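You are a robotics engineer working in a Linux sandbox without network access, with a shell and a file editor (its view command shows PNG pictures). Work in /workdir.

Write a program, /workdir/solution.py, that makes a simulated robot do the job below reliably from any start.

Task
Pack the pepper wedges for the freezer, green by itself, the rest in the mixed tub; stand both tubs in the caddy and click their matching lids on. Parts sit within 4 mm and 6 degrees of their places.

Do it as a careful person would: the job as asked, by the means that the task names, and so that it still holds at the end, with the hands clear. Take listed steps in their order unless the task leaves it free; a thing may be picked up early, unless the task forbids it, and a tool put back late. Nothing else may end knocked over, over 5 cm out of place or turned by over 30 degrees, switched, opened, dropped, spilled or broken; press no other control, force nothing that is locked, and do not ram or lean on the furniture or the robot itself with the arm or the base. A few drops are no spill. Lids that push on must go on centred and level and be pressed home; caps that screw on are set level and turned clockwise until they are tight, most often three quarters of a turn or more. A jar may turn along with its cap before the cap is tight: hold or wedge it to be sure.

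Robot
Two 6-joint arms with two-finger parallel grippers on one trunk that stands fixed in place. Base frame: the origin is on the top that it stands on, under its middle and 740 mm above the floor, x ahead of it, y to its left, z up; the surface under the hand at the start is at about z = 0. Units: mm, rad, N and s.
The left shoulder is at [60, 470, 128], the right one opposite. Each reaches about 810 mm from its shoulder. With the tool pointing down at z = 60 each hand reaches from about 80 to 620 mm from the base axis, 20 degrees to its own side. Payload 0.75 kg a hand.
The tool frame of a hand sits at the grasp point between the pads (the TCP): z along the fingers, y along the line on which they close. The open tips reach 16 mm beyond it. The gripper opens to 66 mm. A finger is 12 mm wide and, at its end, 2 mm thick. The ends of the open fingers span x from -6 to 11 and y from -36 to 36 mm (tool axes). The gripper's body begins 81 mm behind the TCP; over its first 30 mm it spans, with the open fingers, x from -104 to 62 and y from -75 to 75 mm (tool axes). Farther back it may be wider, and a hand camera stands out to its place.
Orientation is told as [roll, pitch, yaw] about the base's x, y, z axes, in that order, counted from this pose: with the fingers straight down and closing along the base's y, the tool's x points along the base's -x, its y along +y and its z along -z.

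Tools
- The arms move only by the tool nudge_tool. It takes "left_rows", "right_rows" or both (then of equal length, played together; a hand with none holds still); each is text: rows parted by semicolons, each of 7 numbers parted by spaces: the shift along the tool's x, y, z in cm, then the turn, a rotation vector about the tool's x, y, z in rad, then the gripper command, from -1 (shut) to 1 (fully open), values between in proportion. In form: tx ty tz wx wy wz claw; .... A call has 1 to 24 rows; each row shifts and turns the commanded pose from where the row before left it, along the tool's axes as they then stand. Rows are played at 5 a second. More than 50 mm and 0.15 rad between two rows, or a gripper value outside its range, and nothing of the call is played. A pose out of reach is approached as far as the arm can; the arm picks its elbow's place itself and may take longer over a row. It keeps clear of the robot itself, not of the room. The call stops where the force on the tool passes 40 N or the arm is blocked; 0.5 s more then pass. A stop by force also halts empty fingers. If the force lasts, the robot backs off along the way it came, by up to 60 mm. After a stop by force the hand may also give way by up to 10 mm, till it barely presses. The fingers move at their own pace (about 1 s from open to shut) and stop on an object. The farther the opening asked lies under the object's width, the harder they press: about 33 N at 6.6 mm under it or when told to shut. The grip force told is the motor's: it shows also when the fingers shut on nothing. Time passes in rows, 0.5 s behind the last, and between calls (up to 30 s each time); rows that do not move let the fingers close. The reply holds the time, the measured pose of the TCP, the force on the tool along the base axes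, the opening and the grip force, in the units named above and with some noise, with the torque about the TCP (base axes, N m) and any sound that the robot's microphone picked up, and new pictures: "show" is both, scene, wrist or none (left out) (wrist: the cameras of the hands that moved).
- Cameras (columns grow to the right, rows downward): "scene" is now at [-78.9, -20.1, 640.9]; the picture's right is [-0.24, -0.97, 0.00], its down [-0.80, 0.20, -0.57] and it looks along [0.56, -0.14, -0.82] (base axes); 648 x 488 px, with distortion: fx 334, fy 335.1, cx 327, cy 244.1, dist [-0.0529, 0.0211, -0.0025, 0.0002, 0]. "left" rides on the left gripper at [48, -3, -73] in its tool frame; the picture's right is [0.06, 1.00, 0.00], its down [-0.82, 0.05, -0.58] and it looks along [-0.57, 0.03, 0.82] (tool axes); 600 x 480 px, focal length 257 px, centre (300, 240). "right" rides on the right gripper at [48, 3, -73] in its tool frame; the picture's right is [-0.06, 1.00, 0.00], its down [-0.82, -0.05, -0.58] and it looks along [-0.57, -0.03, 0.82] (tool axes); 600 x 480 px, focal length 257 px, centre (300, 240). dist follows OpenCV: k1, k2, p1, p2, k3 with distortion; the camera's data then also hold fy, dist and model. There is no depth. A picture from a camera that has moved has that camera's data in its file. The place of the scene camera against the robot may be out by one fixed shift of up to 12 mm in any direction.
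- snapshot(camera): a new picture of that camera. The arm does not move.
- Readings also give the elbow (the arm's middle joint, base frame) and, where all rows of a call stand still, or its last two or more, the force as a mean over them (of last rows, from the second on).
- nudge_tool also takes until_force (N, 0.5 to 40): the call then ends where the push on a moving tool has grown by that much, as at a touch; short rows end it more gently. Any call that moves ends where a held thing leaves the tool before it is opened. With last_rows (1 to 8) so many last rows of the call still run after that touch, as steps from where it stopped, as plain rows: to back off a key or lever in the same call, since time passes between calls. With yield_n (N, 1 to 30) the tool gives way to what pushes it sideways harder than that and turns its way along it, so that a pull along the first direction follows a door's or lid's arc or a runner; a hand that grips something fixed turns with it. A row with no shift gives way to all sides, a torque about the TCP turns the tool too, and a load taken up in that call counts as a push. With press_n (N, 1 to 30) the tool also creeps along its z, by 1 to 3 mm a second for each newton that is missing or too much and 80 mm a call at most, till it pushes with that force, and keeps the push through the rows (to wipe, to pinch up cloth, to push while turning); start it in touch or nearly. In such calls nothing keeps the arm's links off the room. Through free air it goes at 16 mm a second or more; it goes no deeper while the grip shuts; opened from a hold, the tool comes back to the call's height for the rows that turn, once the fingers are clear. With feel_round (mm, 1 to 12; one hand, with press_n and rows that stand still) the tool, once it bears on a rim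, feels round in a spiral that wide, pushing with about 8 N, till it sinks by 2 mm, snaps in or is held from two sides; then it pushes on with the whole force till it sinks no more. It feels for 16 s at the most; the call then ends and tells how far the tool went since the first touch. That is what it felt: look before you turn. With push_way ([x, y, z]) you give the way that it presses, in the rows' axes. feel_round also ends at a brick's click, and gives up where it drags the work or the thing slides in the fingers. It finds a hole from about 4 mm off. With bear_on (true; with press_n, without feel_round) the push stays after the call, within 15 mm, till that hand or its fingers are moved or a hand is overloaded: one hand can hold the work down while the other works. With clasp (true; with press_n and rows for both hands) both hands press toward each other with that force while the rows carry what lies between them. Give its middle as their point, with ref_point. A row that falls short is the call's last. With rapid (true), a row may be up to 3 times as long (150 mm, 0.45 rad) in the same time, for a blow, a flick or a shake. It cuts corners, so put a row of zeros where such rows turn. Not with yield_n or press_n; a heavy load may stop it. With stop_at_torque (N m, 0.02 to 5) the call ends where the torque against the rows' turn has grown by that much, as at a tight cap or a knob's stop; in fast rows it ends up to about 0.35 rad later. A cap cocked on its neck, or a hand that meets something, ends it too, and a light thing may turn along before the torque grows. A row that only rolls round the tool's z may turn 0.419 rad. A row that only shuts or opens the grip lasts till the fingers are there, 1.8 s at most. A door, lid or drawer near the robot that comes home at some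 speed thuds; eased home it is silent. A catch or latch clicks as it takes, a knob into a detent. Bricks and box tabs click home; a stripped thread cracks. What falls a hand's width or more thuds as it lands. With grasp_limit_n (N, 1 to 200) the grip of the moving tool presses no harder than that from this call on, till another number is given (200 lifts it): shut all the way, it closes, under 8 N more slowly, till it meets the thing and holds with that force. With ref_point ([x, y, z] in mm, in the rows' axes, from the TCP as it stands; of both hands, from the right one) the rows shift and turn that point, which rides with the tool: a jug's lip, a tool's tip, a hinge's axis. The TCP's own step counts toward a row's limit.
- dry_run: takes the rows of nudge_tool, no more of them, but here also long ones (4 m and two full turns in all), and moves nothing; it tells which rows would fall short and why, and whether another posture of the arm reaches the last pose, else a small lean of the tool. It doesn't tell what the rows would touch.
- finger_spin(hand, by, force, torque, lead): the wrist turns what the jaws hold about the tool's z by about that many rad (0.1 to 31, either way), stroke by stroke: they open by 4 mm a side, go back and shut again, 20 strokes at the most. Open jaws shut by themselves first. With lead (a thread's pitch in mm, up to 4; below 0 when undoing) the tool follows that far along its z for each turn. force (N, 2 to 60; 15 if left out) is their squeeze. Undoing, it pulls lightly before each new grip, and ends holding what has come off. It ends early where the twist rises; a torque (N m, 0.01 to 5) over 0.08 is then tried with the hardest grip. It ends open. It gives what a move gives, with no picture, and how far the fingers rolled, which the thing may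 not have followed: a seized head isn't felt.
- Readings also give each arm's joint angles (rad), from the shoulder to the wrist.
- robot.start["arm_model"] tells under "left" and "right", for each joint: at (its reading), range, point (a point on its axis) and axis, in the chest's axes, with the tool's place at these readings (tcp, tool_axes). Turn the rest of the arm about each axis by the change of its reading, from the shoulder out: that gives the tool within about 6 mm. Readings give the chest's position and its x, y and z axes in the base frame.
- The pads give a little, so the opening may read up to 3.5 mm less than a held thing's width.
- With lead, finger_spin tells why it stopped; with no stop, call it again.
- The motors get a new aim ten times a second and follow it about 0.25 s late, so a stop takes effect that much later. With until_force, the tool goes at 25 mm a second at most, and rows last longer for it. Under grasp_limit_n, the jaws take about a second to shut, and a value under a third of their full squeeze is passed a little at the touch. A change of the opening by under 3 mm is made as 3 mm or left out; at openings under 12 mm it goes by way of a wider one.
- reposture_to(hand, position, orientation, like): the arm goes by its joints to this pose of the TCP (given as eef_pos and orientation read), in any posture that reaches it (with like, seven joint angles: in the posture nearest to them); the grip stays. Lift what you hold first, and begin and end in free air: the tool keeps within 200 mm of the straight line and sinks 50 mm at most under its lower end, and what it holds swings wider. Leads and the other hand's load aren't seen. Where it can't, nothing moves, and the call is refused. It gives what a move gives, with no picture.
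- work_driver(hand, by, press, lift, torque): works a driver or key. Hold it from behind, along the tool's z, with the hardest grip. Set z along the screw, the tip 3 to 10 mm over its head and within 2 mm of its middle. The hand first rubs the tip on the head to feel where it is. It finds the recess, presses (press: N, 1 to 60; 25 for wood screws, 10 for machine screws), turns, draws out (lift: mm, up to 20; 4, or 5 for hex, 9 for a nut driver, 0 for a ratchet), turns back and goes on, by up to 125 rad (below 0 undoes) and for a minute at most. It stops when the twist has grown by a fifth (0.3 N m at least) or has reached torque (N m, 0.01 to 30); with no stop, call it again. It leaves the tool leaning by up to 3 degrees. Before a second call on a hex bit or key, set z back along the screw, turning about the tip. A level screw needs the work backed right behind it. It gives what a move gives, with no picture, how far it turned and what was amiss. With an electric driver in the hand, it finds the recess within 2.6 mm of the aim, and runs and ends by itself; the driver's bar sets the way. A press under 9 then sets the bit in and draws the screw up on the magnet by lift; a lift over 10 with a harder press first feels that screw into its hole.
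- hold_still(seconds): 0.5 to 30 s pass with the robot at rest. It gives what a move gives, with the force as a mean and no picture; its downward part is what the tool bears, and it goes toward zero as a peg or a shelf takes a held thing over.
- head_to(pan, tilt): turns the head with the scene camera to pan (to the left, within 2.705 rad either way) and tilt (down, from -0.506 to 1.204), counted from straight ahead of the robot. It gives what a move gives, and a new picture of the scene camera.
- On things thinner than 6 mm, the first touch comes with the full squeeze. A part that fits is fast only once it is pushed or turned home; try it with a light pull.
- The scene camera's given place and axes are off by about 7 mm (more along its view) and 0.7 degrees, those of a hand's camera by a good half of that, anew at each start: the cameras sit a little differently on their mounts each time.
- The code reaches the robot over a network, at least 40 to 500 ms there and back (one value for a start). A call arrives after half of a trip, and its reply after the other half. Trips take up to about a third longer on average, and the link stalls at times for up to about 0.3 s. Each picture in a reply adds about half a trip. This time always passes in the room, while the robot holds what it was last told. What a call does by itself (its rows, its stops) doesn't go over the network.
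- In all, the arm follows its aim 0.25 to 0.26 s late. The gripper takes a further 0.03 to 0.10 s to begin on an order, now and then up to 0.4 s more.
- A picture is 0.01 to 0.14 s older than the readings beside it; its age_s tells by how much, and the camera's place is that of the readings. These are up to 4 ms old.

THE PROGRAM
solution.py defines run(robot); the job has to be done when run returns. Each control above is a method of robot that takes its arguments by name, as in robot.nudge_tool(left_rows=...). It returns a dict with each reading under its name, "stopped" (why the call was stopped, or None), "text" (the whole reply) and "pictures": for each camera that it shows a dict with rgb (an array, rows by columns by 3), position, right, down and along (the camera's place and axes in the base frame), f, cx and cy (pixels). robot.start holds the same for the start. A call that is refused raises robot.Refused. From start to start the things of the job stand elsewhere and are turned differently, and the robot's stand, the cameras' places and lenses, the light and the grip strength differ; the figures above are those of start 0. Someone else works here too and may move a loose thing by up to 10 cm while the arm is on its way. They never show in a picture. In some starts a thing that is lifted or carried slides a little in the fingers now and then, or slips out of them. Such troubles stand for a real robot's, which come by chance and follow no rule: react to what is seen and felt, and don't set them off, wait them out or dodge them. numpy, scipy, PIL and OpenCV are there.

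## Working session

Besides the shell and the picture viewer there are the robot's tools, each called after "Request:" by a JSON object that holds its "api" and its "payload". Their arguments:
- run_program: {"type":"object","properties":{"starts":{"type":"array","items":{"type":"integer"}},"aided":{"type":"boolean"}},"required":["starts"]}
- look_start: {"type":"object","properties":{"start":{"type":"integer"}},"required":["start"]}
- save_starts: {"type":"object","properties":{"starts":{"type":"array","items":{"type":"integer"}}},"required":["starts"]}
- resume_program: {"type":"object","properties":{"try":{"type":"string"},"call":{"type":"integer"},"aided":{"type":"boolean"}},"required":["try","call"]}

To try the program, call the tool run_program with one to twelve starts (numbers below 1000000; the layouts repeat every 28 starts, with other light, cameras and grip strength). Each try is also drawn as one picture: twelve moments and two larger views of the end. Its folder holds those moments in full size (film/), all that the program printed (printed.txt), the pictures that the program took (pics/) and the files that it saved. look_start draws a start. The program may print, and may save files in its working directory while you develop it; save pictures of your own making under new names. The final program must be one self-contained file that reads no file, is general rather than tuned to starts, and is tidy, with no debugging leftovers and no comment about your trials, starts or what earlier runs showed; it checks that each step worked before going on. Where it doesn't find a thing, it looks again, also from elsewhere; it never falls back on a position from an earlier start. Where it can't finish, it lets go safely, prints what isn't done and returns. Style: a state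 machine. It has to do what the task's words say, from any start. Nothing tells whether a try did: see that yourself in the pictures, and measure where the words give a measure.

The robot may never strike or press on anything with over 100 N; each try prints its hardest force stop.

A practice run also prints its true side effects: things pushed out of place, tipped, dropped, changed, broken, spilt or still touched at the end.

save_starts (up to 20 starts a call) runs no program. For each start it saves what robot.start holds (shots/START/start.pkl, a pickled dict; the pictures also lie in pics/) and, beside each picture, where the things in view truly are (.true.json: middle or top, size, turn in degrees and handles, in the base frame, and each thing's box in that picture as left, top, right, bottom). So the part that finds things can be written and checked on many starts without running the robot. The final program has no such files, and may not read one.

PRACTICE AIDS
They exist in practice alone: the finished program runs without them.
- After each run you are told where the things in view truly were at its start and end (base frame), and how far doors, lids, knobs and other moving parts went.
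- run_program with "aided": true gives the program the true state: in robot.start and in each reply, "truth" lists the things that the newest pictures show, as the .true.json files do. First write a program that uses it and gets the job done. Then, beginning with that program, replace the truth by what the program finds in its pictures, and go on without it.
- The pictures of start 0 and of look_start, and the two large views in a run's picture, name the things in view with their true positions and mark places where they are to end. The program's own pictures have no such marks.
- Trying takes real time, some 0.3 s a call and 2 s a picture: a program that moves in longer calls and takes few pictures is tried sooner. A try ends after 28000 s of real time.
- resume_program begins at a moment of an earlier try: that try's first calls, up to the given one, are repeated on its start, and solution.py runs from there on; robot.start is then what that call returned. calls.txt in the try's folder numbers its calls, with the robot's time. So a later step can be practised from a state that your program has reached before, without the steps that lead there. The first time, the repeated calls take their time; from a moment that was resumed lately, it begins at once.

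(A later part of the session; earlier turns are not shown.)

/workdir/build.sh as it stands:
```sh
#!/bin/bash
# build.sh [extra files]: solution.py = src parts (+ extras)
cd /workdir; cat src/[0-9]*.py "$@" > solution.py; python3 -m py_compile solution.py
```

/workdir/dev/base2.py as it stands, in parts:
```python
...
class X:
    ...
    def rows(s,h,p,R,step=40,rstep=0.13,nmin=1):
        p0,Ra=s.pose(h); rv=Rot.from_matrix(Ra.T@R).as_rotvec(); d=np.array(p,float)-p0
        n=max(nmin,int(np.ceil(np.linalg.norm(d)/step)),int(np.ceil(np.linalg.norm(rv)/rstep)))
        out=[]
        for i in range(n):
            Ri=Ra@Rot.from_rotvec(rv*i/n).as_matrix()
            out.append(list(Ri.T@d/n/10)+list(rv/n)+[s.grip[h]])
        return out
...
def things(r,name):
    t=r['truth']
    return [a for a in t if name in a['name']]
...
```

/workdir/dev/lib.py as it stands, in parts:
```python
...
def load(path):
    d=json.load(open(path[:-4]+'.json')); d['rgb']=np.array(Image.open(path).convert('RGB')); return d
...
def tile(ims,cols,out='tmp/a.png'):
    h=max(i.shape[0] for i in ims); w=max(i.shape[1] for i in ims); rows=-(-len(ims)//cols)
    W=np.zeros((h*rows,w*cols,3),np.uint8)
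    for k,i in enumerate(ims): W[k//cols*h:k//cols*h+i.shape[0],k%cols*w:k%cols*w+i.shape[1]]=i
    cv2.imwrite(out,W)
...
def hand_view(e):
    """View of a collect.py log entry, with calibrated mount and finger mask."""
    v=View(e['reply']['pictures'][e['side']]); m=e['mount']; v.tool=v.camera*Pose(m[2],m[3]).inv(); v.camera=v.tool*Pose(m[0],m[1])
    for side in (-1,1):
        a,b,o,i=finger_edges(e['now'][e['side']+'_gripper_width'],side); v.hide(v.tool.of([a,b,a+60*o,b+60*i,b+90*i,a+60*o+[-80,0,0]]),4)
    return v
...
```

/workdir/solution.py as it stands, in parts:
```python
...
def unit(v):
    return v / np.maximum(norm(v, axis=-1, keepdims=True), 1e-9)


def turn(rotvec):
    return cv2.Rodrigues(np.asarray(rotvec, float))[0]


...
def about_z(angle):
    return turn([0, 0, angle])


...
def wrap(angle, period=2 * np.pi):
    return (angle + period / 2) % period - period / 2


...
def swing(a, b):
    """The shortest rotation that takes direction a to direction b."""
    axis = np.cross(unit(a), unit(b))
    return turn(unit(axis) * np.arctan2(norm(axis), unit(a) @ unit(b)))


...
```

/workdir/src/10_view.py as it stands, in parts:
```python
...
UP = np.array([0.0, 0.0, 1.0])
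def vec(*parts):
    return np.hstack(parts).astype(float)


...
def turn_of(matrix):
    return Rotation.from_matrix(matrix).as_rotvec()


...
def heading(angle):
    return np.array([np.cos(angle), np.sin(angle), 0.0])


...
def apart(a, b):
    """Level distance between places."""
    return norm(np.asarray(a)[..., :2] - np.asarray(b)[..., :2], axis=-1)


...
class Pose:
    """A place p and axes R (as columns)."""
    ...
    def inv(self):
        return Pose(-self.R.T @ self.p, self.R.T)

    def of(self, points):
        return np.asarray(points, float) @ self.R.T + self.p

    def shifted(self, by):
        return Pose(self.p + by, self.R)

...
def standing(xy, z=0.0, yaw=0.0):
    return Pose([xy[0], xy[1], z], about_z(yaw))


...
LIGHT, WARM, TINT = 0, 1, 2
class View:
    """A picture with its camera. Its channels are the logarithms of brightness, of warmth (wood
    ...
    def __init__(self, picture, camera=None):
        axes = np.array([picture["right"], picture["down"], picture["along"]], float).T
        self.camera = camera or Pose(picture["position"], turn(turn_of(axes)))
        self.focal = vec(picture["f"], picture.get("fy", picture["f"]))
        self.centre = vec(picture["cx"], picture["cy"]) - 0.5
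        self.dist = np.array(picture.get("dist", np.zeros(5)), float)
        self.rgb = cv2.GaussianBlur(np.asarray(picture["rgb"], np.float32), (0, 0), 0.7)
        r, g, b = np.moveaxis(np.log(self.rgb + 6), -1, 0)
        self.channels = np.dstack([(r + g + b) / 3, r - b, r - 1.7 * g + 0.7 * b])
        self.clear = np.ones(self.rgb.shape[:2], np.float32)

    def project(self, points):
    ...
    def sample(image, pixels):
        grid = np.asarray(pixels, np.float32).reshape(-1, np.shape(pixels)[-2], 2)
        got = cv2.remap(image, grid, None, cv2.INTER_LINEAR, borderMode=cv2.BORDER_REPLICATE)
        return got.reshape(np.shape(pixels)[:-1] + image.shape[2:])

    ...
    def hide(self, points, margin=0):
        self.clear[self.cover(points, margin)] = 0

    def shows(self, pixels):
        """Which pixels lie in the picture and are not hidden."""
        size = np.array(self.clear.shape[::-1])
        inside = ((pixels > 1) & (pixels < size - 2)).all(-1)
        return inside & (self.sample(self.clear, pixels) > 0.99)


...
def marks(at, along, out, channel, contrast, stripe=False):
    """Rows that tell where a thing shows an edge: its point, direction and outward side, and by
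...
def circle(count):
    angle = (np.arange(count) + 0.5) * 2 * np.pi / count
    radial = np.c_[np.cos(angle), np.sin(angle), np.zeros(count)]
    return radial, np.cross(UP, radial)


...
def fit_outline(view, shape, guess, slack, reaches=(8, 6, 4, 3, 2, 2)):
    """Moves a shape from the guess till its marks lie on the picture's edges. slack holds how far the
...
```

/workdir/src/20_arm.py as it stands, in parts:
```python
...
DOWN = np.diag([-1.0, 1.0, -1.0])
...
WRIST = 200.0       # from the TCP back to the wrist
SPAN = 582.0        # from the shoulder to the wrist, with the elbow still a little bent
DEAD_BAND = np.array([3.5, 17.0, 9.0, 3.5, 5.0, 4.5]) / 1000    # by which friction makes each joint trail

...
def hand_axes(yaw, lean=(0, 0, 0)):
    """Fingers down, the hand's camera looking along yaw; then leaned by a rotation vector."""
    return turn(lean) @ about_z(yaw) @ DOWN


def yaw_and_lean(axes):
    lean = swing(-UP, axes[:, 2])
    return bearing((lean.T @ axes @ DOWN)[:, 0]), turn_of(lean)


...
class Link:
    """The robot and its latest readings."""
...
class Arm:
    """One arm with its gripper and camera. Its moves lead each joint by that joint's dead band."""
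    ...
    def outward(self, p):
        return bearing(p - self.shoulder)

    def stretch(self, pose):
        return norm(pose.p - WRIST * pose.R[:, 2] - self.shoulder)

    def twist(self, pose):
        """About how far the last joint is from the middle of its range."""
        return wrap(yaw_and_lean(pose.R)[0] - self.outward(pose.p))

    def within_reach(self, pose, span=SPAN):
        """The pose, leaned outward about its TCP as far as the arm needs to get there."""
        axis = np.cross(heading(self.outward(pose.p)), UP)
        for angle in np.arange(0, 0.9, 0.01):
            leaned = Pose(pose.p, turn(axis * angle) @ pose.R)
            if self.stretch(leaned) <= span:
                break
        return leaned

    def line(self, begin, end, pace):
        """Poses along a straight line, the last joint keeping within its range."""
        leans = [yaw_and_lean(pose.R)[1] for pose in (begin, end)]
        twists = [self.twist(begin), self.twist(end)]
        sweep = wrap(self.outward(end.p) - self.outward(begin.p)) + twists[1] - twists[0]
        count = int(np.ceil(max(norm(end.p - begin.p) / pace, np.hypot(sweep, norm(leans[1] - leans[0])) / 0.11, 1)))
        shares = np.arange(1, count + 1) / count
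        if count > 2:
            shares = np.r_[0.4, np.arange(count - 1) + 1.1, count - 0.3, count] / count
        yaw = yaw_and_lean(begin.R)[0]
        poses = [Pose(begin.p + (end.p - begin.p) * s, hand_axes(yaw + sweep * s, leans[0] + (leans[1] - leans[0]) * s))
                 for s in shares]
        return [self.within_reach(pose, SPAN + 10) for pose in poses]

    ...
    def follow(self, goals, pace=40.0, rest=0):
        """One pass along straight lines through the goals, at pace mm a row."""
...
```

Request:
{"api": "resume_program", "payload": {"try": "010_start26", "call": 55, "aided": true}}

```text
start 26: the program ran to its end; ended at 101 s after 12 calls; force stops 0; side effects: none; picture: runs/011_start26/film.png
truly, at the start (base frame, mm): freezer caddy middle [197.0, -100.0, 11.0], turned -180.0 degrees; green pepper tub middle [107.0, -242.0, 27.0], turned -116.0 degrees; mixed pepper tub middle [329.0, -237.0, 27.0], turned -103.0 degrees; green pepper wedge middle [188.0, 53.0, 18.0], turned -113.0 degrees; green pepper wedge middle [272.0, 192.0, 18.0], turned -147.0 degrees; green pepper wedge middle [455.0, 0.0, 8.0], turned -177.0 degrees; red pepper wedge middle [202.0, 163.0, 23.0], turned -106.0 degrees; orange pepper wedge middle [308.0, 36.0, 11.0], turned 23.0 degrees; yellow pepper wedge middle [491.0, 116.0, 8.0], turned 4.0 degrees; tub lid middle [485.0, -437.0, 13.0], turned 137.0 degrees; tub lid middle [316.0, -433.0, 13.0], turned -174.0 degrees; small white chopping board middle [278.0, 131.0, 5.0], turned -86.0 degrees; leaflet middle [582.0, -121.0, 133.0], turned -90.0 degrees; rice ball middle [393.0, 329.0, 23.0], turned 50.0 degrees; rice ball middle [323.0, 339.0, 23.0], turned -20.0 degrees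; rice ball middle [253.0, 329.0, 23.0], turned -90.0 degrees
truly, at the end (base frame, mm): freezer caddy middle [197.0, -100.0, 11.0], turned -180.0 degrees; green pepper tub middle [107.0, -242.0, 27.0], turned -116.0 degrees; mixed pepper tub middle [329.0, -237.0, 27.0], turned -103.0 degrees; green pepper wedge middle [188.0, 53.0, 18.0], turned -113.0 degrees; green pepper wedge middle [272.0, 192.0, 18.0], turned -147.0 degrees; green pepper wedge middle [455.0, 0.0, 8.0], turned -177.0 degrees; red pepper wedge middle [202.0, 163.0, 23.0], turned -106.0 degrees; orange pepper wedge middle [308.0, 36.0, 11.0], turned 23.0 degrees; yellow pepper wedge middle [491.0, 116.0, 8.0], turned 4.0 degrees; tub lid middle [485.0, -437.0, 13.0], turned 137.0 degrees; tub lid middle [316.0, -433.0, 13.0], turned -174.0 degrees; pepper roaster middle [308.0, 559.0, 16.0], turned -90.0 degrees; rice ball middle [323.0, 339.0, 23.0], turned -20.0 degrees; rice ball middle [253.0, 329.0, 23.0], turned -90.0 degrees; oblong plate middle [323.0, 334.0, 6.0], turned -90.0 degrees; rice ball middle [393.0, 329.0, 23.0], turned 50.0 degrees
ght hand out of reach, approached as far as the arm can: row 2 (row 2: the arm would meet the robot's body; short by 3.0 mm and 0.07 rad)", "right joints allow a turn about the tool's z of: [2.967, 0.0]"]
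(107, -242, 70) 0.5 [ 119.2 -217.5  126.1] [1.339, -0.288, 0.0, 2.224, 0.002, 1.171, 0.113] ["right hand out of reach, approached as far as the arm can: row 3 (row 3: the arm would meet the robot's body; short by 11.0 mm and 0.105 rad)", "right joints allow a turn about the tool's z of: [2.793, 0.0]"]
(107, -242, 70) 1.37 [ 119.2 -217.7  125.9] [1.339, -0.288, 0.0, 2.224, 0.002, 1.171, 0.113] ["right hand out of reach, approached as far as the arm can: row 1 (row 1: the arm would meet the robot's body; short by 32.0 mm and 0.087 rad)", "right joints allow a turn about the tool's z of: [2.793, 0.0]"]
(107, -242, 70) 2.5 [ 118.7 -220.   120.1] [1.339, -0.288, 0.0, 2.244, 0.002, 1.152, 0.016] ["right hand out of reach, approached as far as the arm can: row 3 (row 3: the arm would meet the robot's body; short by 5.0 mm and 0.105 rad)", "right joints allow a turn about the tool's z of: [2.967, 0.0]"]
(90, -300, 125) 1.37 [ 118.6 -220.1  120.1] [1.34, -0.288, 0.0, 2.244, 0.002, 1.152, 0.016] ["right hand out of reach, approached as far as the arm can: row 1 (row 1: the arm would meet the robot's body; short by 15.0 mm and 0.017 rad)", "right joints allow a turn about the tool's z of: [2.967, 0.0]"]
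(90, -300, 125) 0 [ 117.1 -226.6  119. ] [1.34, -0.305, 0.0, 2.265, 0.0, 1.154, 0.122] ["right hand out of reach, approached as far as the arm can: row 3 (row 3: the arm would meet the robot's body; short by 7.0 mm and 0.105 rad)", "right joints allow a turn about the tool's z of: [2.793, -3.142]"]
(90, -300, 60) 0 [ 115.6 -231.1  115.2] [1.342, -0.318, 0.0, 2.288, -0.002, 1.141, 0.215] ["right hand out of reach, approached as far as the arm can: row 3 (row 3: the arm would meet the robot's body; short by 9.0 mm and 0.105 rad)", "right joints allow a turn about the tool's z of: [2.793, -3.142]"]
(200, -450, 100) 0 [ 197.3 -448.7   98.5] [0.15, -0.675, 0.0, 2.59, 0.002, 1.241, 0.148] ["right joints allow a turn about the tool's z of: [2.793, -3.142]"]
(200, -450, 100) 1.5 [ 202.6 -452.   101. ] [0.124, -0.681, 0.0, 2.583, 0.002, 1.225, -1.37] ["right joints allow a turn about the tool's z of: [4.363, -1.571]"]
(200, -450, 100) 2.8 [ 201.1 -450.2  100.6] [0.14, -0.677, 0.0, 2.583, 0.0, 1.232, -2.672] ["right joints allow a turn about the tool's z of: [0.873, -0.349]"]
```

```bash
cd /workdir; cat > dev/x1.py <<'E'

import pickle,re
def run(robot):
    link=Link(robot); out=[]
    A={s:Arm(link,s) for s in('left','right')}
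    for a in A.values(): a.follow([Pose(vec(300,np.sign(a.shoulder[1])*470,200),hand_axes(0))])
    def dry(a,poses):
        cur=a.pose; rows=[]
        for p in poses: s=cur.inv()*p; rows.append(' '.join('%.4f'%v for v in vec(s.p/10,turn_of(s.R),1))); cur=p
        return robot.dry_run(**{a.side+'_rows':'; '.join(rows)})
    for side,a in A.items():
        sg=-np.sign(a.shoulder[1])
        for z in (30,130):
            for r in (150,190,230,270,330,400,480,550):
                bs=[40,60,70,74,76,78,80,82,84,86,88,90,94,98,102,110]
                rep=dry(a,[Pose(vec(a.shoulder[:2],z)+r*heading(sg*np.radians(b)),hand_axes(sg*np.radians(b))) for b in bs])
                out.append((side,z,r,rep))
    pickle.dump(out,open('log.pkl','wb'))
E
./build.sh dev/x1.py
```

```text
(no output)
```

Request:
{"api": "run_program", "payload": {"starts": [26], "aided": true}}

```text
start 26: the program ran to its end; ended at 11 s after 34 calls; force stops 0; side effects: none; picture: runs/012_start26/film.png
truly, at the start (base frame, mm): freezer caddy middle [197.0, -100.0, 11.0], turned -180.0 degrees; green pepper tub middle [107.0, -242.0, 27.0], turned -116.0 degrees; mixed pepper tub middle [329.0, -237.0, 27.0], turned -103.0 degrees; green pepper wedge middle [188.0, 53.0, 18.0], turned -113.0 degrees; green pepper wedge middle [272.0, 192.0, 18.0], turned -147.0 degrees; green pepper wedge middle [455.0, 0.0, 8.0], turned -177.0 degrees; red pepper wedge middle [202.0, 163.0, 23.0], turned -106.0 degrees; orange pepper wedge middle [308.0, 36.0, 11.0], turned 23.0 degrees; yellow pepper wedge middle [491.0, 116.0, 8.0], turned 4.0 degrees; tub lid middle [485.0, -437.0, 13.0], turned 137.0 degrees; tub lid middle [316.0, -433.0, 13.0], turned -174.0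 degrees; small white chopping board middle [278.0, 131.0, 5.0], turned -86.0 degrees; leaflet middle [582.0, -121.0, 133.0], turned -90.0 degrees; rice ball middle [393.0, 329.0, 23.0], turned 50.0 degrees; rice ball middle [323.0, 339.0, 23.0], turned -20.0 degrees; rice ball middle [253.0, 329.0, 23.0], turned -90.0 degrees
truly, at the end (base frame, mm): freezer caddy middle [197.0, -100.0, 11.0], turned -180.0 degrees; green pepper tub middle [107.0, -242.0, 27.0], turned -116.0 degrees; mixed pepper tub middle [329.0, -237.0, 27.0], turned -103.0 degrees; green pepper wedge middle [188.0, 53.0, 18.0], turned -113.0 degrees; green pepper wedge middle [272.0, 192.0, 18.0], turned -147.0 degrees; green pepper wedge middle [455.0, 0.0, 8.0], turned -177.0 degrees; red pepper wedge middle [202.0, 163.0, 23.0], turned -106.0 degrees; orange pepper wedge middle [308.0, 36.0, 11.0], turned 23.0 degrees; yellow pepper wedge middle [491.0, 116.0, 8.0], turned 4.0 degrees; tub lid middle [485.0, -437.0, 13.0], turned 137.0 degrees; tub lid middle [316.0, -433.0, 13.0], turned -174.0 degrees; pepper roaster middle [308.0, 559.0, 16.0], turned -90.0 degrees; rice ball middle [323.0, 339.0, 23.0], turned -20.0 degrees; rice ball middle [253.0, 329.0, 23.0], turned -90.0 degrees; oblong plate middle [323.0, 334.0, 6.0], turned -90.0 degrees; rice ball middle [393.0, 329.0, 23.0], turned 50.0 degrees
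```

```bash
cd /workdir; python3 - <<'E'
import pickle,glob
L=pickle.load(open(sorted(glob.glob('runs/*_start26/log.pkl'))[-1],'rb'))
print(L[3][3])
for s,z,r,rep in L: print(s,z,r,str(rep.get(s+' hand would fall short'))[:130])
E
```

```text
{'stopped': None, 'text': "left hand would fall short: row 6, 7, 8, 9, 10, 11, 12, 13, 14, 15, 16 (row 6: the arm would meet the robot's body; short by 10.0 mm and 0.035 rad; no clear posture reaches the last pose from here)", 'left hand would fall short': "row 6, 7, 8, 9, 10, 11, 12, 13, 14, 15, 16 (row 6: the arm would meet the robot's body; short by 10.0 mm and 0.035 rad; no clear posture reaches the last pose from here)", 'truth': [{'name': 'freezer caddy', 'centre': [197.0, -100.0, 11.0], 'size': [226.0, 112.0, 22.0], 'yaw': -180.0, 'tilt': 0, 'foot_top_z': [0.0, 22.0]}, {'name': 'green pepper tub', 'centre': [107.0, -242.0, 27.0], 'size': [98.0, 98.0, 54.0], 'yaw': -116.0, 'tilt': 0, 'foot_top_z': [0.0, 54.0]}, {'name': 'mixed pepper tub', 'centre': [329.0, -237.0, 27.0], 'size': [98.0, 98.0, 54.0], 'yaw': -103.0, 'tilt': 0, 'foot_top_z': [0.0, 54.0]}, {'name': 'green pepper wedge', 'centre': [188.0, 53.0, 18.0], 'size': [34.0, 15.0, 26.0], 'yaw': -113.0, 'tilt': 90, 'foot_top_z': [10.0, 25.0]}, {'name': 'green pepper wedge', 'centre': [272.0, 192.0, 18.0], 'size': [34.0, 15.0, 26.0], 'yaw': -147.0, 'tilt': 90, 'foot_top_z': [10.0, 25.0]}, {'name': 'green pepper wedge', 'centre': [455.0, 0.0, 8.0], 'size': [34.0, 15.0, 26.0], 'yaw': -177.0, 'tilt': 90, 'foot_top_z': [0.0, 15.0]}, {'name': 'red pepper wedge', 'centre': [202.0, 163.0, 23.0], 'size': [34.0, 15.0, 26.0], 'yaw': -106.0, 'tilt': 1, 'foot_top_z': [10.0, 36.0]}, {'name': 'orange pepper wedge', 'centre': [308.0, 36.0, 11.0], 'size': [34.0, 15.0, 27.0], 'yaw': 23.0, 'tilt':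 148, 'foot_top_z': [-5.0, 27.0]}, {'name': 'yellow pepper wedge', 'centre': [491.0, 116.0, 8.0], 'size': [34.0, 15.0, 26.0], 'yaw': 4.0, 'tilt': 90, 'foot_top_z': [0.0, 15.0]}, {'name': 'tub lid', 'centre': [485.0, -437.0, 13.0], 'size': [106.0, 106.0, 26.0], 'yaw': 137.0, 'tilt': 0, 'foot_top_z': [0.0, 26.0], 'handles': [[485.0, -437.0, 18.0]]}, {'name': 'tub lid', 'centre': [316.0, -433.0, 13.0], 'size': [106.0, 106.0, 26.0], 'yaw': -174.0, 'tilt': 0, 'foot_top_z': [0.0, 26.0], 'handles': [[316.0, -433.0, 18.0]]}, {'name': 'pepper roaster', 'centre': [308.0, 559.0, 16.0], 'size': [275.0, 108.0, 33.0], 'yaw': -90.0, 'tilt': 0, 'foot_top_z': [0.0, 33.0]}, {'name': 'rice ball', 'centre': [323.0, 339.0, 23.0], 'size': [34.0, 34.0, 36.0], 'yaw': -20.0, 'tilt': 0, 'foot_top_z': [5.0, 41.0]}, {'name': 'rice ball', 'centre': [253.0, 329.0, 23.0], 'size': [34.0, 34.0, 36.0], 'yaw': -90.0, 'tilt': 0, 'foot_top_z': [5.0, 41.0]}, {'name': 'oblong plate', 'centre': [323.0, 334.0, 6.0], 'size': [95.0, 235.0, 11.0], 'yaw': -90.0, 'tilt': 0, 'foot_top_z': [0.0, 11.0]}, {'name': 'rice ball', 'centre': [393.0, 329.0, 23.0], 'size': [34.0, 34.0, 36.0], 'yaw': 50.0, 'tilt': 0, 'foot_top_z': [5.0, 41.0]}], 'pictures': {}}
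left 30 150 row 6, 7, 8, 9, 10, 11, 12, 13, 14, 15, 16 (row 6: the arm would meet the robot's body; short by 7.0 mm and 0.052 rad; no clear po
left 30 190 row 6, 7, 8, 9, 10, 11, 12, 13, 14, 15, 16 (row 6: the arm would meet the robot's body; short by 8.0 mm and 0.052 rad; no clear po
left 30 230 row 6, 7, 8, 9, 10, 11, 12, 13, 14, 15, 16 (row 6: the arm would meet the robot's body; short by 9.0 mm and 0.035 rad; no clear po
left 30 270 row 6, 7, 8, 9, 10, 11, 12, 13, 14, 15, 16 (row 6: the arm would meet the robot's body; short by 10.0 mm and 0.035 rad; no clear p
left 30 330 row 6, 7, 8, 9, 10, 11, 12, 13, 14, 15, 16 (row 6: the arm would meet the robot's body; short by 12.0 mm and 0.035 rad; no clear p
left 30 400 row 6, 7, 8, 9, 10, 11, 12, 13, 14, 15, 16 (row 6: the arm would meet the robot's body; short by 13.0 mm and 0.035 rad; no clear p
left 30 480 row 6, 7, 8, 9, 10, 11, 12, 13, 14, 15, 16 (row 6: the arm would meet the robot's body; short by 14.0 mm and 0.035 rad; no clear p
left 30 550 row 6, 7, 8, 9, 10, 11, 12, 13, 14, 15, 16 (row 6: the arm would meet the robot's body; short by 16.0 mm and 0.035 rad; no clear p
left 130 150 row 5, 6, 7, 8, 9, 10, 11, 12, 13, 14, 15, 16 (row 5: the arm would meet the robot's body; short by 4.0 mm and 0.017 rad; no clear
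left 130 190 row 5, 6, 7, 8, 9, 10, 11, 12, 13, 14, 15, 16 (row 5: the arm would meet the robot's body; short by 3.0 mm and 0.017 rad; no clear
left 130 230 row 6, 7, 8, 9, 10, 11, 12, 13, 14, 15, 16 (row 6: the arm would meet the robot's body; short by 11.0 mm and 0.052 rad; no clear p
left 130 270 row 6, 7, 8, 9, 10, 11, 12, 13, 14, 15, 16 (row 6: the arm would meet the robot's body; short by 12.0 mm and 0.052 rad; no clear p
left 130 330 row 6, 7, 8, 9, 10, 11, 12, 13, 14, 15, 16 (row 6: the arm would meet the robot's body; short by 13.0 mm and 0.035 rad; no clear p
left 130 400 row 6, 7, 8, 9, 10, 11, 12, 13, 14, 15, 16 (row 6: the arm would meet the robot's body; short by 16.0 mm and 0.035 rad; no clear p
left 130 480 row 6, 7, 8, 9, 10, 11, 12, 13, 14, 15, 16 (row 6: the arm would meet the robot's body; short by 16.0 mm and 0.035 rad; no clear p
left 130 550 row 6, 7, 8, 9, 10, 11, 12, 13, 14, 15, 16 (row 6: the arm would meet the robot's body; short by 17.0 mm and 0.035 rad; no clear p
right 30 150 row 6, 7, 8, 9, 10, 11, 12, 13, 14, 15, 16 (row 6: the arm would meet the robot's body; short by 5.0 mm and 0.035 rad; no clear po
right 30 190 row 6, 7, 8, 9, 10, 11, 12, 13, 14, 15, 16 (row 6: the arm would meet the robot's body; short by 5.0 mm and 0.035 rad; no clear po
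right 30 230 row 6, 7, 8, 9, 10, 11, 12, 13, 14, 15, 16 (row 6: the arm would meet the robot's body; short by 6.0 mm and 0.035 rad; no clear po
right 30 270 row 6, 7, 8, 9, 10, 11, 12, 13, 14, 15, 16 (row 6: the arm would meet the robot's body; short by 7.0 mm and 0.035 rad; no clear po
right 30 330 row 6, 7, 8, 9, 10, 11, 12, 13, 14, 15, 16 (row 6: the arm would meet the robot's body; short by 9.0 mm and 0.035 rad; no clear po
right 30 400 row 6, 7, 8, 9, 10, 11, 12, 13, 14, 15, 16 (row 6: the arm would meet the robot's body; short by 9.0 mm and 0.017 rad; no clear po
right 30 480 row 6, 7, 8, 9, 10, 11, 12, 13, 14, 15, 16 (row 6: the arm would meet the robot's body; short by 9.0 mm and 0.017 rad; no clear po
right 30 550 row 6, 7, 8, 9, 10, 11, 12, 13, 14, 15, 16 (row 6: the arm would meet the robot's body; short by 10.0 mm and 0.017 rad; no clear p
right 130 150 row 6, 7, 8, 9, 10, 11, 12, 13, 14, 15, 16 (row 6: the arm would meet the robot's body; short by 5.0 mm and 0.035 rad; no clear po
right 130 190 row 6, 7, 8, 9, 10, 11, 12, 13, 14, 15, 16 (row 6: the arm would meet the robot's body; short by 5.0 mm and 0.035 rad; no clear po
right 130 230 row 6, 7, 8, 9, 10, 11, 12, 13, 14, 15, 16 (row 6: the arm would meet the robot's body; short by 6.0 mm and 0.035 rad; no clear po
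right 130 270 row 6, 7, 8, 9, 10, 11, 12, 13, 14, 15, 16 (row 6: the arm would meet the robot's body; short by 7.0 mm and 0.035 rad; no clear po
right 130 330 row 6, 7, 8, 9, 10, 11, 12, 13, 14, 15, 16 (row 6: the arm would meet the robot's body; short by 9.0 mm and 0.035 rad; no clear po
right 130 400 row 6, 7, 8, 9, 10, 11, 12, 13, 14, 15, 16 (row 6: the arm would meet the robot's body; short by 10.0 mm and 0.017 rad; no clear p
right 130 480 row 6, 7, 8, 9, 10, 11, 12, 13, 14, 15, 16 (row 6: the arm would meet the robot's body; short by 10.0 mm and 0.017 rad; no clear p
right 130 550 row 6, 7, 8, 9, 10, 11, 12, 13, 14, 15, 16 (row 6: the arm would meet the robot's body; short by 10.0 mm and 0.017 rad; no clear p
```

```bash
cd /workdir
python3 - <<'E'
s=open('src/20_arm.py').read()
old=s[s.index('    def stretch(self, pose):'):s.index('    def line(self')]
new='''    def twist(self, pose):
        """About how far the last joint is from the middle of its range."""
        return wrap(yaw_and_lean(pose.R)[0] - self.outward(pose.p - WRIST * pose.R[:, 2]))

    def excess(self, pose, margin=0.0):
        """The level shift by which the wrist lies outside the room that it can get to, less a margin."""
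        wrist = pose.p - WRIST * pose.R[:, 2] - self.shoulder
        inward = -np.sign(self.shoulder[1])
        fence = heading(inward * (INWARD_LIMIT + np.pi / 2))
        allowed = (wrist - max(wrist @ fence + margin / 3, 0) * fence) * [1, 1, 0]
        farthest = np.sqrt(max((SPAN - margin) ** 2 - wrist[2] ** 2, 0))
        return wrist * [1, 1, 0] - unit(allowed) * np.clip(norm(allowed), NEAREST, farthest)

    def within_reach(self, pose, margin=20.0):
        """The pose, leaned about its TCP as far as the arm needs to get there."""
        for _ in range(12):
            excess = self.excess(pose, margin)
            if norm(excess) < 0.05 or pose.lean > 0.9:
                break
            pose = Pose(pose.p, swing(pose.R[:, 2], WRIST * pose.R[:, 2] + excess) @ pose.R)
        return pose

'''
s=s.replace(old,new).replace("DEAD_BAND =","NEAREST = 140.0     # from the base joint's axis to the wrist\nINWARD_LIMIT = 1.31     # how far the base joint turns toward the trunk\nDEAD_BAND =",1).replace('SPAN = 582.0 ','SPAN = 585.0 ')
s=s.replace('''        sweep = wrap(self.outward(end.p) - self.outward(begin.p)) + twists[1] - twists[0]
''','''        yaw, last_yaw = yaw_and_lean(begin.R)[0], yaw_and_lean(end.R)[0]
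        sweep = wrap(last_yaw - twists[1] - yaw + twists[0]) + twists[1] - twists[0]
''').replace("        yaw = yaw_and_lean(begin.R)[0]\n","").replace("self.within_reach(pose, SPAN + 10)","self.within_reach(pose, -2)")
open('src/20_arm.py','w').write(s)
E
cat > dev/t.py <<'E'
from lib import *
class R_: pass
for s in range(28):
    r=R_(); r.start=pickle.load(open(f'shots/{s}/start.pkl','rb')); A={h:Arm(Link(r),h) for h in('left','right')}
    T=json.load(open(f'shots/{s}/pics/000_scene.true.json'))['things']
    need=lambda h,c,z,m=10:int(np.degrees(A[h].within_reach(Pose(vec(c[:2],z),DOWN),m).lean))
    C=[a for a in T if 'caddy' in a['name']][0]; y=np.radians(C['yaw']); out=[]
    for k in(-1,1):
        w=vec(C['centre'])+k*57*heading(y)
        for l in sorted(range(-45,46),key=abs):
            P=Pose(vec(w[:2],100),about_z(y)@turn([0,np.radians(l),0])@DOWN)
            if norm(A['right'].excess(P,10))<.1: break
        out.append((need('right',w,100),l))
    print(s,[round(float(a.mount_merit),2) for a in A.values()],'wedges',[(need('left',a['centre'],20),need('right',a['centre'],20)) for a in T if 'wedge' in a['name'] and min(need('left',a['centre'],20),need('right',a['centre'],20))>0],'tubs',[need('right',a['centre'],50) for a in T if a['name'].endswith('pepper tub')],'lids',[need('right',a['centre'],30) for a in T if a['name']=='tub lid'],'wells',out)
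E
python3 dev/t.py
```

```text
0 [1.0, 0.88] wedges [] tubs [0, 0] lids [0, 0] wells [(0, 0), (14, -15)]
1 [0.0, 0.74] wedges [] tubs [0, 0] lids [0, 0] wells [(0, 0), (0, 0)]
2 [0.93, 0.89] wedges [] tubs [0, 0] lids [0, 0] wells [(0, 0), (0, 0)]
3 [1.0, 0.87] wedges [] tubs [0, 0] lids [0, 0] wells [(0, 0), (0, 0)]
4 [1.0, 1.0] wedges [] tubs [0, 0] lids [0, 0] wells [(0, 0), (0, 0)]
5 [1.0, 0.98] wedges [(34, 2)] tubs [0, 0] lids [0, 0] wells [(0, 0), (0, 0)]
6 [1.0, 0.99] wedges [(1, 17)] tubs [0, 0] lids [0, 0] wells [(0, 0), (0, 0)]
7 [0.0, 0.95] wedges [(20, 11)] tubs [0, 0] lids [0, 0] wells [(0, 0), (0, 0)]
8 [1.0, 0.97] wedges [(6, 13)] tubs [0, 0] lids [0, 0] wells [(0, 0), (0, 0)]
9 [1.0, 0.94] wedges [(1, 7)] tubs [0, 0] lids [0, 0] wells [(0, 0), (0, 0)]
10 [1.0, 0.88] wedges [(10, 30), (6, 5)] tubs [0, 0] lids [0, 0] wells [(0, 0), (0, 0)]
11 [1.0, 0.97] wedges [] tubs [0, 0] lids [0, 0] wells [(0, 0), (0, 0)]
12 [1.0, 0.83] wedges [] tubs [0, 0] lids [0, 0] wells [(0, 0), (0, 0)]
13 [0.98, 1.0] wedges [] tubs [11, 0] lids [0, 0] wells [(0, 0), (0, 0)]
14 [0.99, 0.0] wedges [] tubs [3, 0] lids [0, 0] wells [(0, 0), (0, 0)]
15 [1.0, 0.64] wedges [(1, 12)] tubs [6, 0] lids [0, 0] wells [(0, 0), (0, 0)]
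16 [1.0, 0.97] wedges [] tubs [0, 0] lids [0, 0] wells [(0, 0), (0, 0)]
17 [1.0, 0.96] wedges [(36, 9), (1, 17)] tubs [0, 0] lids [0, 0] wells [(0, 0), (0, 0)]
18 [0.95, 1.0] wedges [(8, 27)] tubs [0, 0] lids [0, 0] wells [(0, 0), (0, 0)]
19 [1.0, 0.89] wedges [] tubs [0, 0] lids [0, 0] wells [(1, 2), (0, 0)]
20 [1.0, 0.93] wedges [] tubs [0, 0] lids [0, 0] wells [(0, 0), (12, -13)]
21 [1.0, 1.0] wedges [] tubs [0, 0] lids [0, 0] wells [(0, 0), (0, 0)]
22 [0.94, 1.0] wedges [(11, 22), (17, 36)] tubs [0, 0] lids [0, 0] wells [(0, 0), (0, 0)]
23 [1.0, 0.97] wedges [] tubs [0, 0] lids [0, 0] wells [(0, 0), (0, 0)]
24 [1.0, 1.0] wedges [] tubs [0, 0] lids [0, 0] wells [(0, 0), (0, 0)]
25 [1.0, 0.96] wedges [(23, 14)] tubs [0, 0] lids [0, 0] wells [(0, 0), (0, 0)]
26 [1.0, 0.99] wedges [(13, 13)] tubs [4, 0] lids [0, 0] wells [(0, 0), (6, -7)]
27 [1.0, 0.96] wedges [(3, 9)] tubs [0, 0] lids [0, 0] wells [(0, 0), (0, 0)]
```

```bash
cd /workdir; cat > dev/t.py <<'E'
from lib import *
rows={}
for s in range(28):
    T=json.load(open(f'shots/{s}/pics/000_scene.true.json'))['things']
    for cam in('scene','left','right'):
        v=View(load(f'shots/{s}/pics/000_{cam}.png')); g=np.dstack(np.meshgrid(np.arange(120,450,5.),np.arange(-400,400,5.),[0]))
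        g=np.stack(np.meshgrid(np.arange(120,450,5.),np.arange(-400,400,5.),[0.]),-1)[:,:,0]
        px=v.project(g); ch=v.sample(v.channels,px); ok=v.shows(px)&(v.sample(v.rgb,px).max(-1)>55)
        far=np.ones_like(ok)
        for a in T: far&=apart(g,a['centre'])>max(a['size'][:2])*.62+25
        w=ch[ok&far]; B=[a for a in T if 'board' in a['name']][0]; m=ok&(apart(g,B['centre'])<55)
        key='scene' if cam=='scene' else 'hand'
        if len(w)>100: rows.setdefault(key+' wood',[]).append(vec(np.median(w,0),np.percentile(w[:,1],[5,95])-np.median(w[:,1]),np.percentile(w[:,2],[2,98])-np.median(w[:,2])))
        if m.sum()>100 and len(w)>100: rows.setdefault(key+' white',[]).append(vec(np.median(ch[m],0),np.median(w,0)-np.median(ch[m],0)))
        for a in T:
            if 'wedge' in a['name'] or 'rice' in a['name']:
                p=v.project(vec(a['centre'])); r=7 if cam=='scene' else 12
                if not v.shows(p[None]+[[r,r],[-r,-r]]).all(): continue
                x,y=p.astype(int); c=v.channels[y-r:y+r,x-r:x+r].reshape(-1,3); c=c[v.rgb[y-r:y+r,x-r:x+r].reshape(-1,3).max(1)>30]
                if len(c)<r*r*3.8 or len(w)<100: continue
                d=np.hypot(np.maximum(c[:,1]-np.median(w[:,1]),0),c[:,2]-np.median(w[:,2])); k=np.argsort(-d)[:len(d)//8]
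                rows.setdefault(key+' '+a['name'][:6],[]).append(vec(np.median(c[k],0),np.median(d[k])))
for k in sorted(rows): a=np.array(rows[k]); print(k,len(a),'\n  ',np.percentile(a,3,0),'\n  ',np.median(a,0),'\n  ',np.percentile(a,97,0))
E
python3 dev/t.py
```

```text
hand green  56 
   [ 3.06  0.11 -1.83  0.03] 
   [ 3.61  0.61 -1.57  1.58] 
   [5.19 0.99 0.08 1.83]
hand orange 24 
   [ 3.57  0.54 -1.08  0.15] 
   [ 3.92  3.3  -0.7   2.75] 
   [ 4.58  3.66 -0.02  3.16]
hand red pe 6 
   [3.1  0.7  0.06 0.06] 
   [3.91 2.23 1.38 2.16] 
   [4.83 3.24 2.33 3.41]
hand rice b 35 
   [ 3.94  0.54 -0.05  0.03] 
   [4.54 0.86 0.04 0.3 ] 
   [4.94 1.13 0.22 0.54]
hand white 34 
   [ 4.72  0.05 -0.03 -0.73  0.41 -0.03] 
   [ 5.1   0.15 -0.01 -0.44  0.52 -0.01] 
   [5.46 0.25 0.03 0.08 0.62 0.03]
hand wood 39 
   [ 4.28  0.49 -0.06 -0.54  0.05 -0.06  0.02] 
   [ 4.71  0.68 -0.   -0.2   0.08 -0.03  0.04] 
   [ 5.11  0.83  0.05 -0.04  0.14 -0.02  0.14]
hand yellow 25 
   [ 3.9   0.58 -1.86  0.07] 
   [ 4.21  2.83 -1.21  2.44] 
   [4.99 3.65 0.01 3.52]
scene green  81 
   [ 3.26  0.33 -1.66  0.64] 
   [ 3.71  0.56 -1.38  1.37] 
   [ 4.1   0.84 -0.63  1.66]
scene orange 28 
   [ 3.67  1.78 -0.86  1.12] 
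   [ 4.06  2.64 -0.31  2.05] 
   [4.63 3.4  0.   2.88]
scene red pe 28 
   [3.08 1.66 1.08 1.53] 
   [3.49 2.45 1.72 2.46] 
   [4.04 2.9  2.02 2.98]
scene rice b 84 
   [ 4.29  0.67 -0.    0.1 ] 
   [4.62 0.85 0.08 0.22] 
   [4.83 1.02 0.16 0.33]
scene white 28 
   [ 4.71  0.06 -0.03 -0.58  0.43 -0.01] 
   [ 5.13  0.16  0.   -0.38  0.5   0.  ] 
   [5.35 0.26 0.03 0.06 0.55 0.02]
scene wood 28 
   [ 4.55  0.55 -0.04 -0.56  0.07 -0.05  0.02] 
   [ 4.74  0.66  0.01 -0.45  0.11 -0.04  0.04] 
   [ 5.08  0.75  0.03 -0.12  0.2  -0.03  0.07]
scene yellow 27 
   [ 3.8   1.39 -1.38  0.87] 
   [ 4.5   2.15 -0.78  1.69] 
   [ 4.92  3.1  -0.4   2.71]
```

```bash
cd /workdir; cat > src/30_things.py <<'E'

# ----------------------------------------------------------------------------- caddy, tubs, lids, board, leaflets

GREEN, MIXED = "green", "mixed"
TINT_SIGN = {GREEN: -1, MIXED: 1}
WELL_OFFSET, WELL_FLOOR, RING_INSIDE, RING_OUTSIDE, RING_HEIGHT = 57.0, 4.0, 47.3, 50.7, 22.0
CADDY_SIZE, BOARD_SIZE, BOARD_HEIGHT = (226.0, 112.0), (240.0, 160.0), 10.0
TUB_FOOT, TUB_RIM, TUB_HEIGHT, BAND_HEIGHT = 42.5, 49.0, 54.0, 42.5
LID_RADIUS, LID_SKIRT, LID_HEIGHT, HANDLE_SIZE = 53.0, 10.0, 26.0, (44.0, 13.0)
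LEAFLET_WIDTH, LEAFLET_HEIGHT, LEAFLET_SLOPE = 420.0, 265.0, 0.51
TABLE = np.array([[10.0, -660.0], [700.0, 560.0]])      # the part of the top that is searched


def tub_radius(z):
    return TUB_FOOT + (TUB_RIM - TUB_FOOT) * z / TUB_HEIGHT


def slab_outline(size, corner):
    """Points and outward normals round a rectangle with rounded corners."""
    points, normals = [], []
    for quarter in range(4):
        a, b = np.roll(size, quarter) / 2
        along = np.linspace(corner - b, b - corner, int(b / 3))
        bends = np.array([heading(angle) for angle in (0.3, 0.8, 1.3)])
        spin = about_z(quarter * np.pi / 2).T
        points += [np.c_[np.full_like(along, a), along, 0 * along] @ spin, (vec(a - corner, b - corner, 0) + corner * bends) @ spin]
        normals += [np.tile(spin[0], (len(along), 1)), bends @ spin]
    return np.vstack(points), np.vstack(normals)


def slab_marks(eye, outline, height):
    points, normals = outline
    averted = ((eye - points) * normals).sum(1) < 0
    return marks(points + height * averted[:, None] * UP, np.cross(UP, normals), normals, WARM, 0.2)


CADDY_OUTLINE, BOARD_OUTLINE = slab_outline(CADDY_SIZE, 29), slab_outline(BOARD_SIZE, 12)


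def board_shape(eye):
    return slab_marks(eye, BOARD_OUTLINE, BOARD_HEIGHT)


def caddy_shape(eye):
    radial, tangent = circle(60)
    plate = slab_marks(eye, CADDY_OUTLINE, WELL_FLOOR)
    past_rings = eye + (plate[:, :3] - eye) * (1 - RING_HEIGHT / eye[2])
    rows = [plate[apart(np.abs(past_rings), [WELL_OFFSET, 0]) > RING_OUTSIDE + 3]]
    for side in (-1, 1):
        top = vec(side * WELL_OFFSET, 0, RING_HEIGHT)
        far = (unit(eye - top - RING_INSIDE * radial) * radial).sum(1) < -0.3
        rows += [marks(top + RING_OUTSIDE * radial, tangent, radial, LIGHT, -0.12),
                 marks(top + RING_INSIDE * radial, tangent, radial, LIGHT, 0.12),
                 marks(top + RING_INSIDE * radial + (WELL_FLOOR - RING_HEIGHT) * UP, tangent, radial, LIGHT, -0.1)[far]]
    return np.vstack(rows)


def tub_shape(colour):
    radial, tangent = circle(72)
    rise = radial * (TUB_RIM - TUB_FOOT) / TUB_HEIGHT + UP
    band = radial * tub_radius(BAND_HEIGHT) + BAND_HEIGHT * UP

    def shape(eye):
        facing = (unit(eye - band) * unit(np.cross(tangent, rise))).sum(1)
        return np.vstack([
            marks(band, tangent, 3.5 * rise, TINT, 0.08 * TINT_SIGN[colour], True)[np.abs(facing) > 0.12],
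            marks(radial * TUB_RIM + TUB_HEIGHT * UP, tangent, radial, WARM, 0.06)[facing < -0.1],
            marks(radial * TUB_FOOT, tangent, radial, WARM, 0.06)[facing > 0.1],
            marks(radial * 40 + 2 * UP, tangent, radial, WARM, 0.06)[facing < -0.15]])
    return shape


def lid_shape(colour):
    radial, tangent = circle(72)
    channel, contrast = (TINT, 0.3) if colour == GREEN else (WARM, -0.3)

    def shape(eye):
        averted = ((eye - radial * LID_RADIUS) * radial).sum(1) < 0
        return marks(radial * LID_RADIUS + LID_SKIRT * averted[:, None] * UP, tangent, radial, channel, contrast)
    return shape


LEAFLET_RISE = vec(LEAFLET_SLOPE, 0, 1)
LEAFLET_CORNERS = np.array([LEAFLET_RISE * z + [0, side * LEAFLET_WIDTH / 2, 0] for z in (0, LEAFLET_HEIGHT) for side in (-1, 1)])


def leaflet_shape(eye):
    """A leaflet's origin is the middle of its foot, and it leans back along its x."""
    across = np.linspace(-0.48, 0.48, 40)[:, None] * [0, LEAFLET_WIDTH, 0]
    rows = [marks(across, [0, 1, 0], [-1, 0, 0], WARM, 0.15),
            marks(across[::2] + LEAFLET_HEIGHT * LEAFLET_RISE, [0, 1, 0], LEAFLET_RISE, LIGHT, -0.15)]
    for side in (-1, 1):
        edge = np.linspace(100, 255, 14)[:, None] * LEAFLET_RISE + [0, side * LEAFLET_WIDTH / 2, 0]
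        rows.append(marks(edge, LEAFLET_RISE, [0, side, 0], LIGHT, -0.15))
    return np.vstack(rows)


class Plan:
    """A picture laid out on a level plane, to be searched with patterns."""

    def __init__(self, view, z, bounds=TABLE, step=3.0):
        self.view, self.step = view, step
        x, y = np.meshgrid(*[np.arange(low, high, step) for low, high in np.transpose(bounds)], indexing="ij")
        self.points = np.dstack([x, y, np.full_like(x, z)])
        pixels = view.project(self.points)
        self.channels = view.sample(view.channels, pixels)
        ahead = (self.points - view.camera.p) @ view.camera.R[:, 2] > 20
        self.known = view.shows(pixels) & ahead & (view.sample(view.rgb, pixels).max(-1) > 24)

    def best_places(self, feature, pattern, radius, yaws=(0,), count=3):
        """The poses at which a pattern, given as weights over x and y, answers most to a feature."""
        offsets = np.arange(-(radius // self.step), radius // self.step + 1) * self.step
        x, y = np.meshgrid(offsets, offsets, indexing="ij")
        feature = np.where(self.known, feature, 0).astype(np.float32)
        answers = []
        for yaw in yaws:
            weights = pattern(x * np.cos(yaw) + y * np.sin(yaw), y * np.cos(yaw) - x * np.sin(yaw)).astype(np.float32)
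            answers.append(cv2.filter2D(feature, -1, weights / np.abs(weights).sum(), borderType=cv2.BORDER_CONSTANT))
        score, which, places = np.max(answers, 0), np.argmax(answers, 0), []
        for _ in range(count):
            cell = np.unravel_index(score.argmax(), score.shape)
            if score[cell] > 0:
                places.append(standing(self.points[cell], 0, yaws[which[cell]]))
            score[apart(self.points, self.points[cell]) < 0.6 * radius] = 0
        return places

    @property
    def whiteness(self):
        warmth = self.channels[..., WARM]
        return np.where((warmth > -0.15) & (vividness(self.channels) < 0.5), np.clip((0.45 - warmth) / 0.2, -1, 1), -0.5)


def vividness(channels):
    """How far a colour is from those of wood and of white things."""
    return np.hypot(np.maximum(channels[..., WARM] - 0.85, 0), channels[..., TINT])


def greenness(channels):
    return -channels[..., TINT] - 0.7 * channels[..., WARM]


def slab_pattern(size, border=15):
    def pattern(x, y):
        out = np.maximum(np.abs(x) - size[0] / 2, np.abs(y) - size[1] / 2)
        return np.where(out < 0, np.where(out > -border, 1, 0.15), -1.0 * (out < border))
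    return pattern


def best_fit(view, shape, guesses, least):
    """The best of the fits that begin at the guesses, if it is good enough. A hand's camera may be
    tilted, so there the thing's height and tilt are free."""
    close = view.tool is not None
    slack = [20, 20, 8, 0.04, 0.04, 0.1] if close else [15, 15, 4, 0.01, 0.01, 0.1]
    reaches = (14, 10, 8, 6, 4, 3, 2, 2) if close else (5, 4, 3, 2, 2)
    fits = [fit_outline(view, shape, guess, slack, reaches) for guess in guesses]
    return max([fit for fit in fits if fit.merit > least and fit.pose.lean < 0.2], key=lambda fit: fit.merit, default=None)


def find_slab(view, shape, size, least):
    plan = Plan(view, 6, step=5)
    return best_fit(view, shape, plan.best_places(plan.whiteness, slab_pattern(size), 160, np.arange(0, np.pi, 0.1), 4), least)


def find_board(view):
    return find_slab(view, board_shape, BOARD_SIZE, 0.55)


def find_caddy(view):
    return find_slab(view, caddy_shape, CADDY_SIZE, 0.3)


def find_leaflets(view):
    def pattern(x, y):
        beside = np.abs(y) - LEAFLET_WIDTH / 2
        return np.where((x > 0) & (beside < 0), 1.0 * (x < 25), -1.0 * ((np.abs(x) < 25) & (beside < 25)))

    plan, found = Plan(view, 0, [[330, -700], [720, 900]], 5), []
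    for guess in plan.best_places(plan.whiteness, pattern, 240, np.arange(-0.6, 0.61, 0.05), 5):
        fit = best_fit(view, leaflet_shape, [guess * Pose([0, y, 0]) for y in (-60, -40, -20, 0, 20, 40, 60)], 0.45)
        if fit and all(apart(fit.pose.p, other.p) > 300 for other in found):
            found.append(fit.pose)
    return found


def find_tub(view, colour, z=0.0):
    def pattern(x, y):
        off = (np.hypot(x, y) - tub_radius(BAND_HEIGHT)) / 4
        return (1 - off ** 2) * np.exp(-off ** 2 / 2)

    plan = Plan(view, z + BAND_HEIGHT)
    plan.known &= ~cv2.dilate((vividness(plan.channels) > 0.7).astype(np.uint8), np.ones((3, 3))).astype(bool)
    tint = plan.channels[..., TINT] - np.median(plan.channels[..., TINT][plan.known])
    guesses = plan.best_places(np.clip(tint * TINT_SIGN[colour], -0.15, 0.15), pattern, 63, count=4)
    return best_fit(view, tub_shape(colour), [guess.shifted(z * UP) for guess in guesses], 0.4)


def lid_colour(channels, colour):
    green = greenness(channels) > 0.1
    return (vividness(channels) > 0.4) & (green if colour == GREEN else ~green)


def find_lid(view, colour, z=0.0):
    def pattern(x, y):
        return np.where(np.hypot(x, y) < LID_RADIUS, 1, -1.0 * (np.hypot(x, y) < LID_RADIUS + 15))

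    plan = Plan(view, z + LID_SKIRT * 0.7)
    guesses = plan.best_places(lid_colour(plan.channels, colour), pattern, 70, count=2)
    return best_fit(view, lid_shape(colour), [guess.shifted(z * UP) for guess in guesses], 0.5)
E
sed -i 's/        self.clear = np.ones(self.rgb.shape\[:2\], np.float32)/&\n        self.tool = None/' src/10_view.py
cat > dev/t.py <<'E'
from lib import *
import time
t0=time.time()
for s in range(28):
    T=json.load(open(f'shots/{s}/pics/000_scene.true.json'))['things']; v=View(load(f'shots/{s}/pics/000_scene.png')); o=f'{s:2d} '
    def rep(f,name):
        if f is None: return ' NONE       '
        e=min(apart(f.pose.p,a['centre']) for a in T if name in a['name']); return ' %3.0f/%.2f%s  '%(e,f.merit,'!' if e>25 else ' ')
    Ls=find_leaflets(v); lf=[a for a in T if a['name']=='leaflet'][0]
    o+=' '.join('(%.0f %.0f %.0f)'%(L.p[0]-lf['centre'][0]+96,L.p[1]-lf['centre'][1],np.degrees(L.yaw)-90-lf['yaw']) if L.p[1]<100 else '[%.0f %.0f %.0f]'%(*L.p[:2],np.degrees(L.yaw)) for L in Ls).ljust(32)
    for L in Ls: v.hide(L.of(LEAFLET_CORNERS),1)
    o+=rep(find_board(v),'board')+rep(find_caddy(v),'caddy')+'|'+rep(find_tub(v,GREEN),'green pepper tub')+rep(find_tub(v,MIXED),'mixed pepper tub')+'|'+rep(find_lid(v,GREEN),'lid')+rep(find_lid(v,MIXED),'lid')
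    print(o)
print((time.time()-t0)/28)
E
python3 dev/t.py
```

```text
 0 (10 -35 -1)                        5/0.99      3/0.78   |   5/0.66      7/0.71   |  11/1.00      7/1.00   
 1 (-8 -1 -1) [484 531 -0]            5/0.96      4/0.58   |   6/0.66      8/0.65   | NONE          6/1.00   
 2 (-16 4 -1)                         1/0.95      7/0.66   |   8/0.57     10/0.57   |  12/0.51     11/0.96   
 3 (22 -8 -0)                        15/0.95     14/0.71   |  14/0.68     15/0.75   |  19/1.00     13/1.00   Traceback (most recent call last):
  File "/workdir/dev/t.py", line 9, in <module>
    Ls=find_leaflets(v); lf=[a for a in T if a['name']=='leaflet'][0]
                            ~~~~~~~~~~~~~~~~~~~~~~~~~~~~~~~~~~~~~~^^^
IndexError: list index out of range
```

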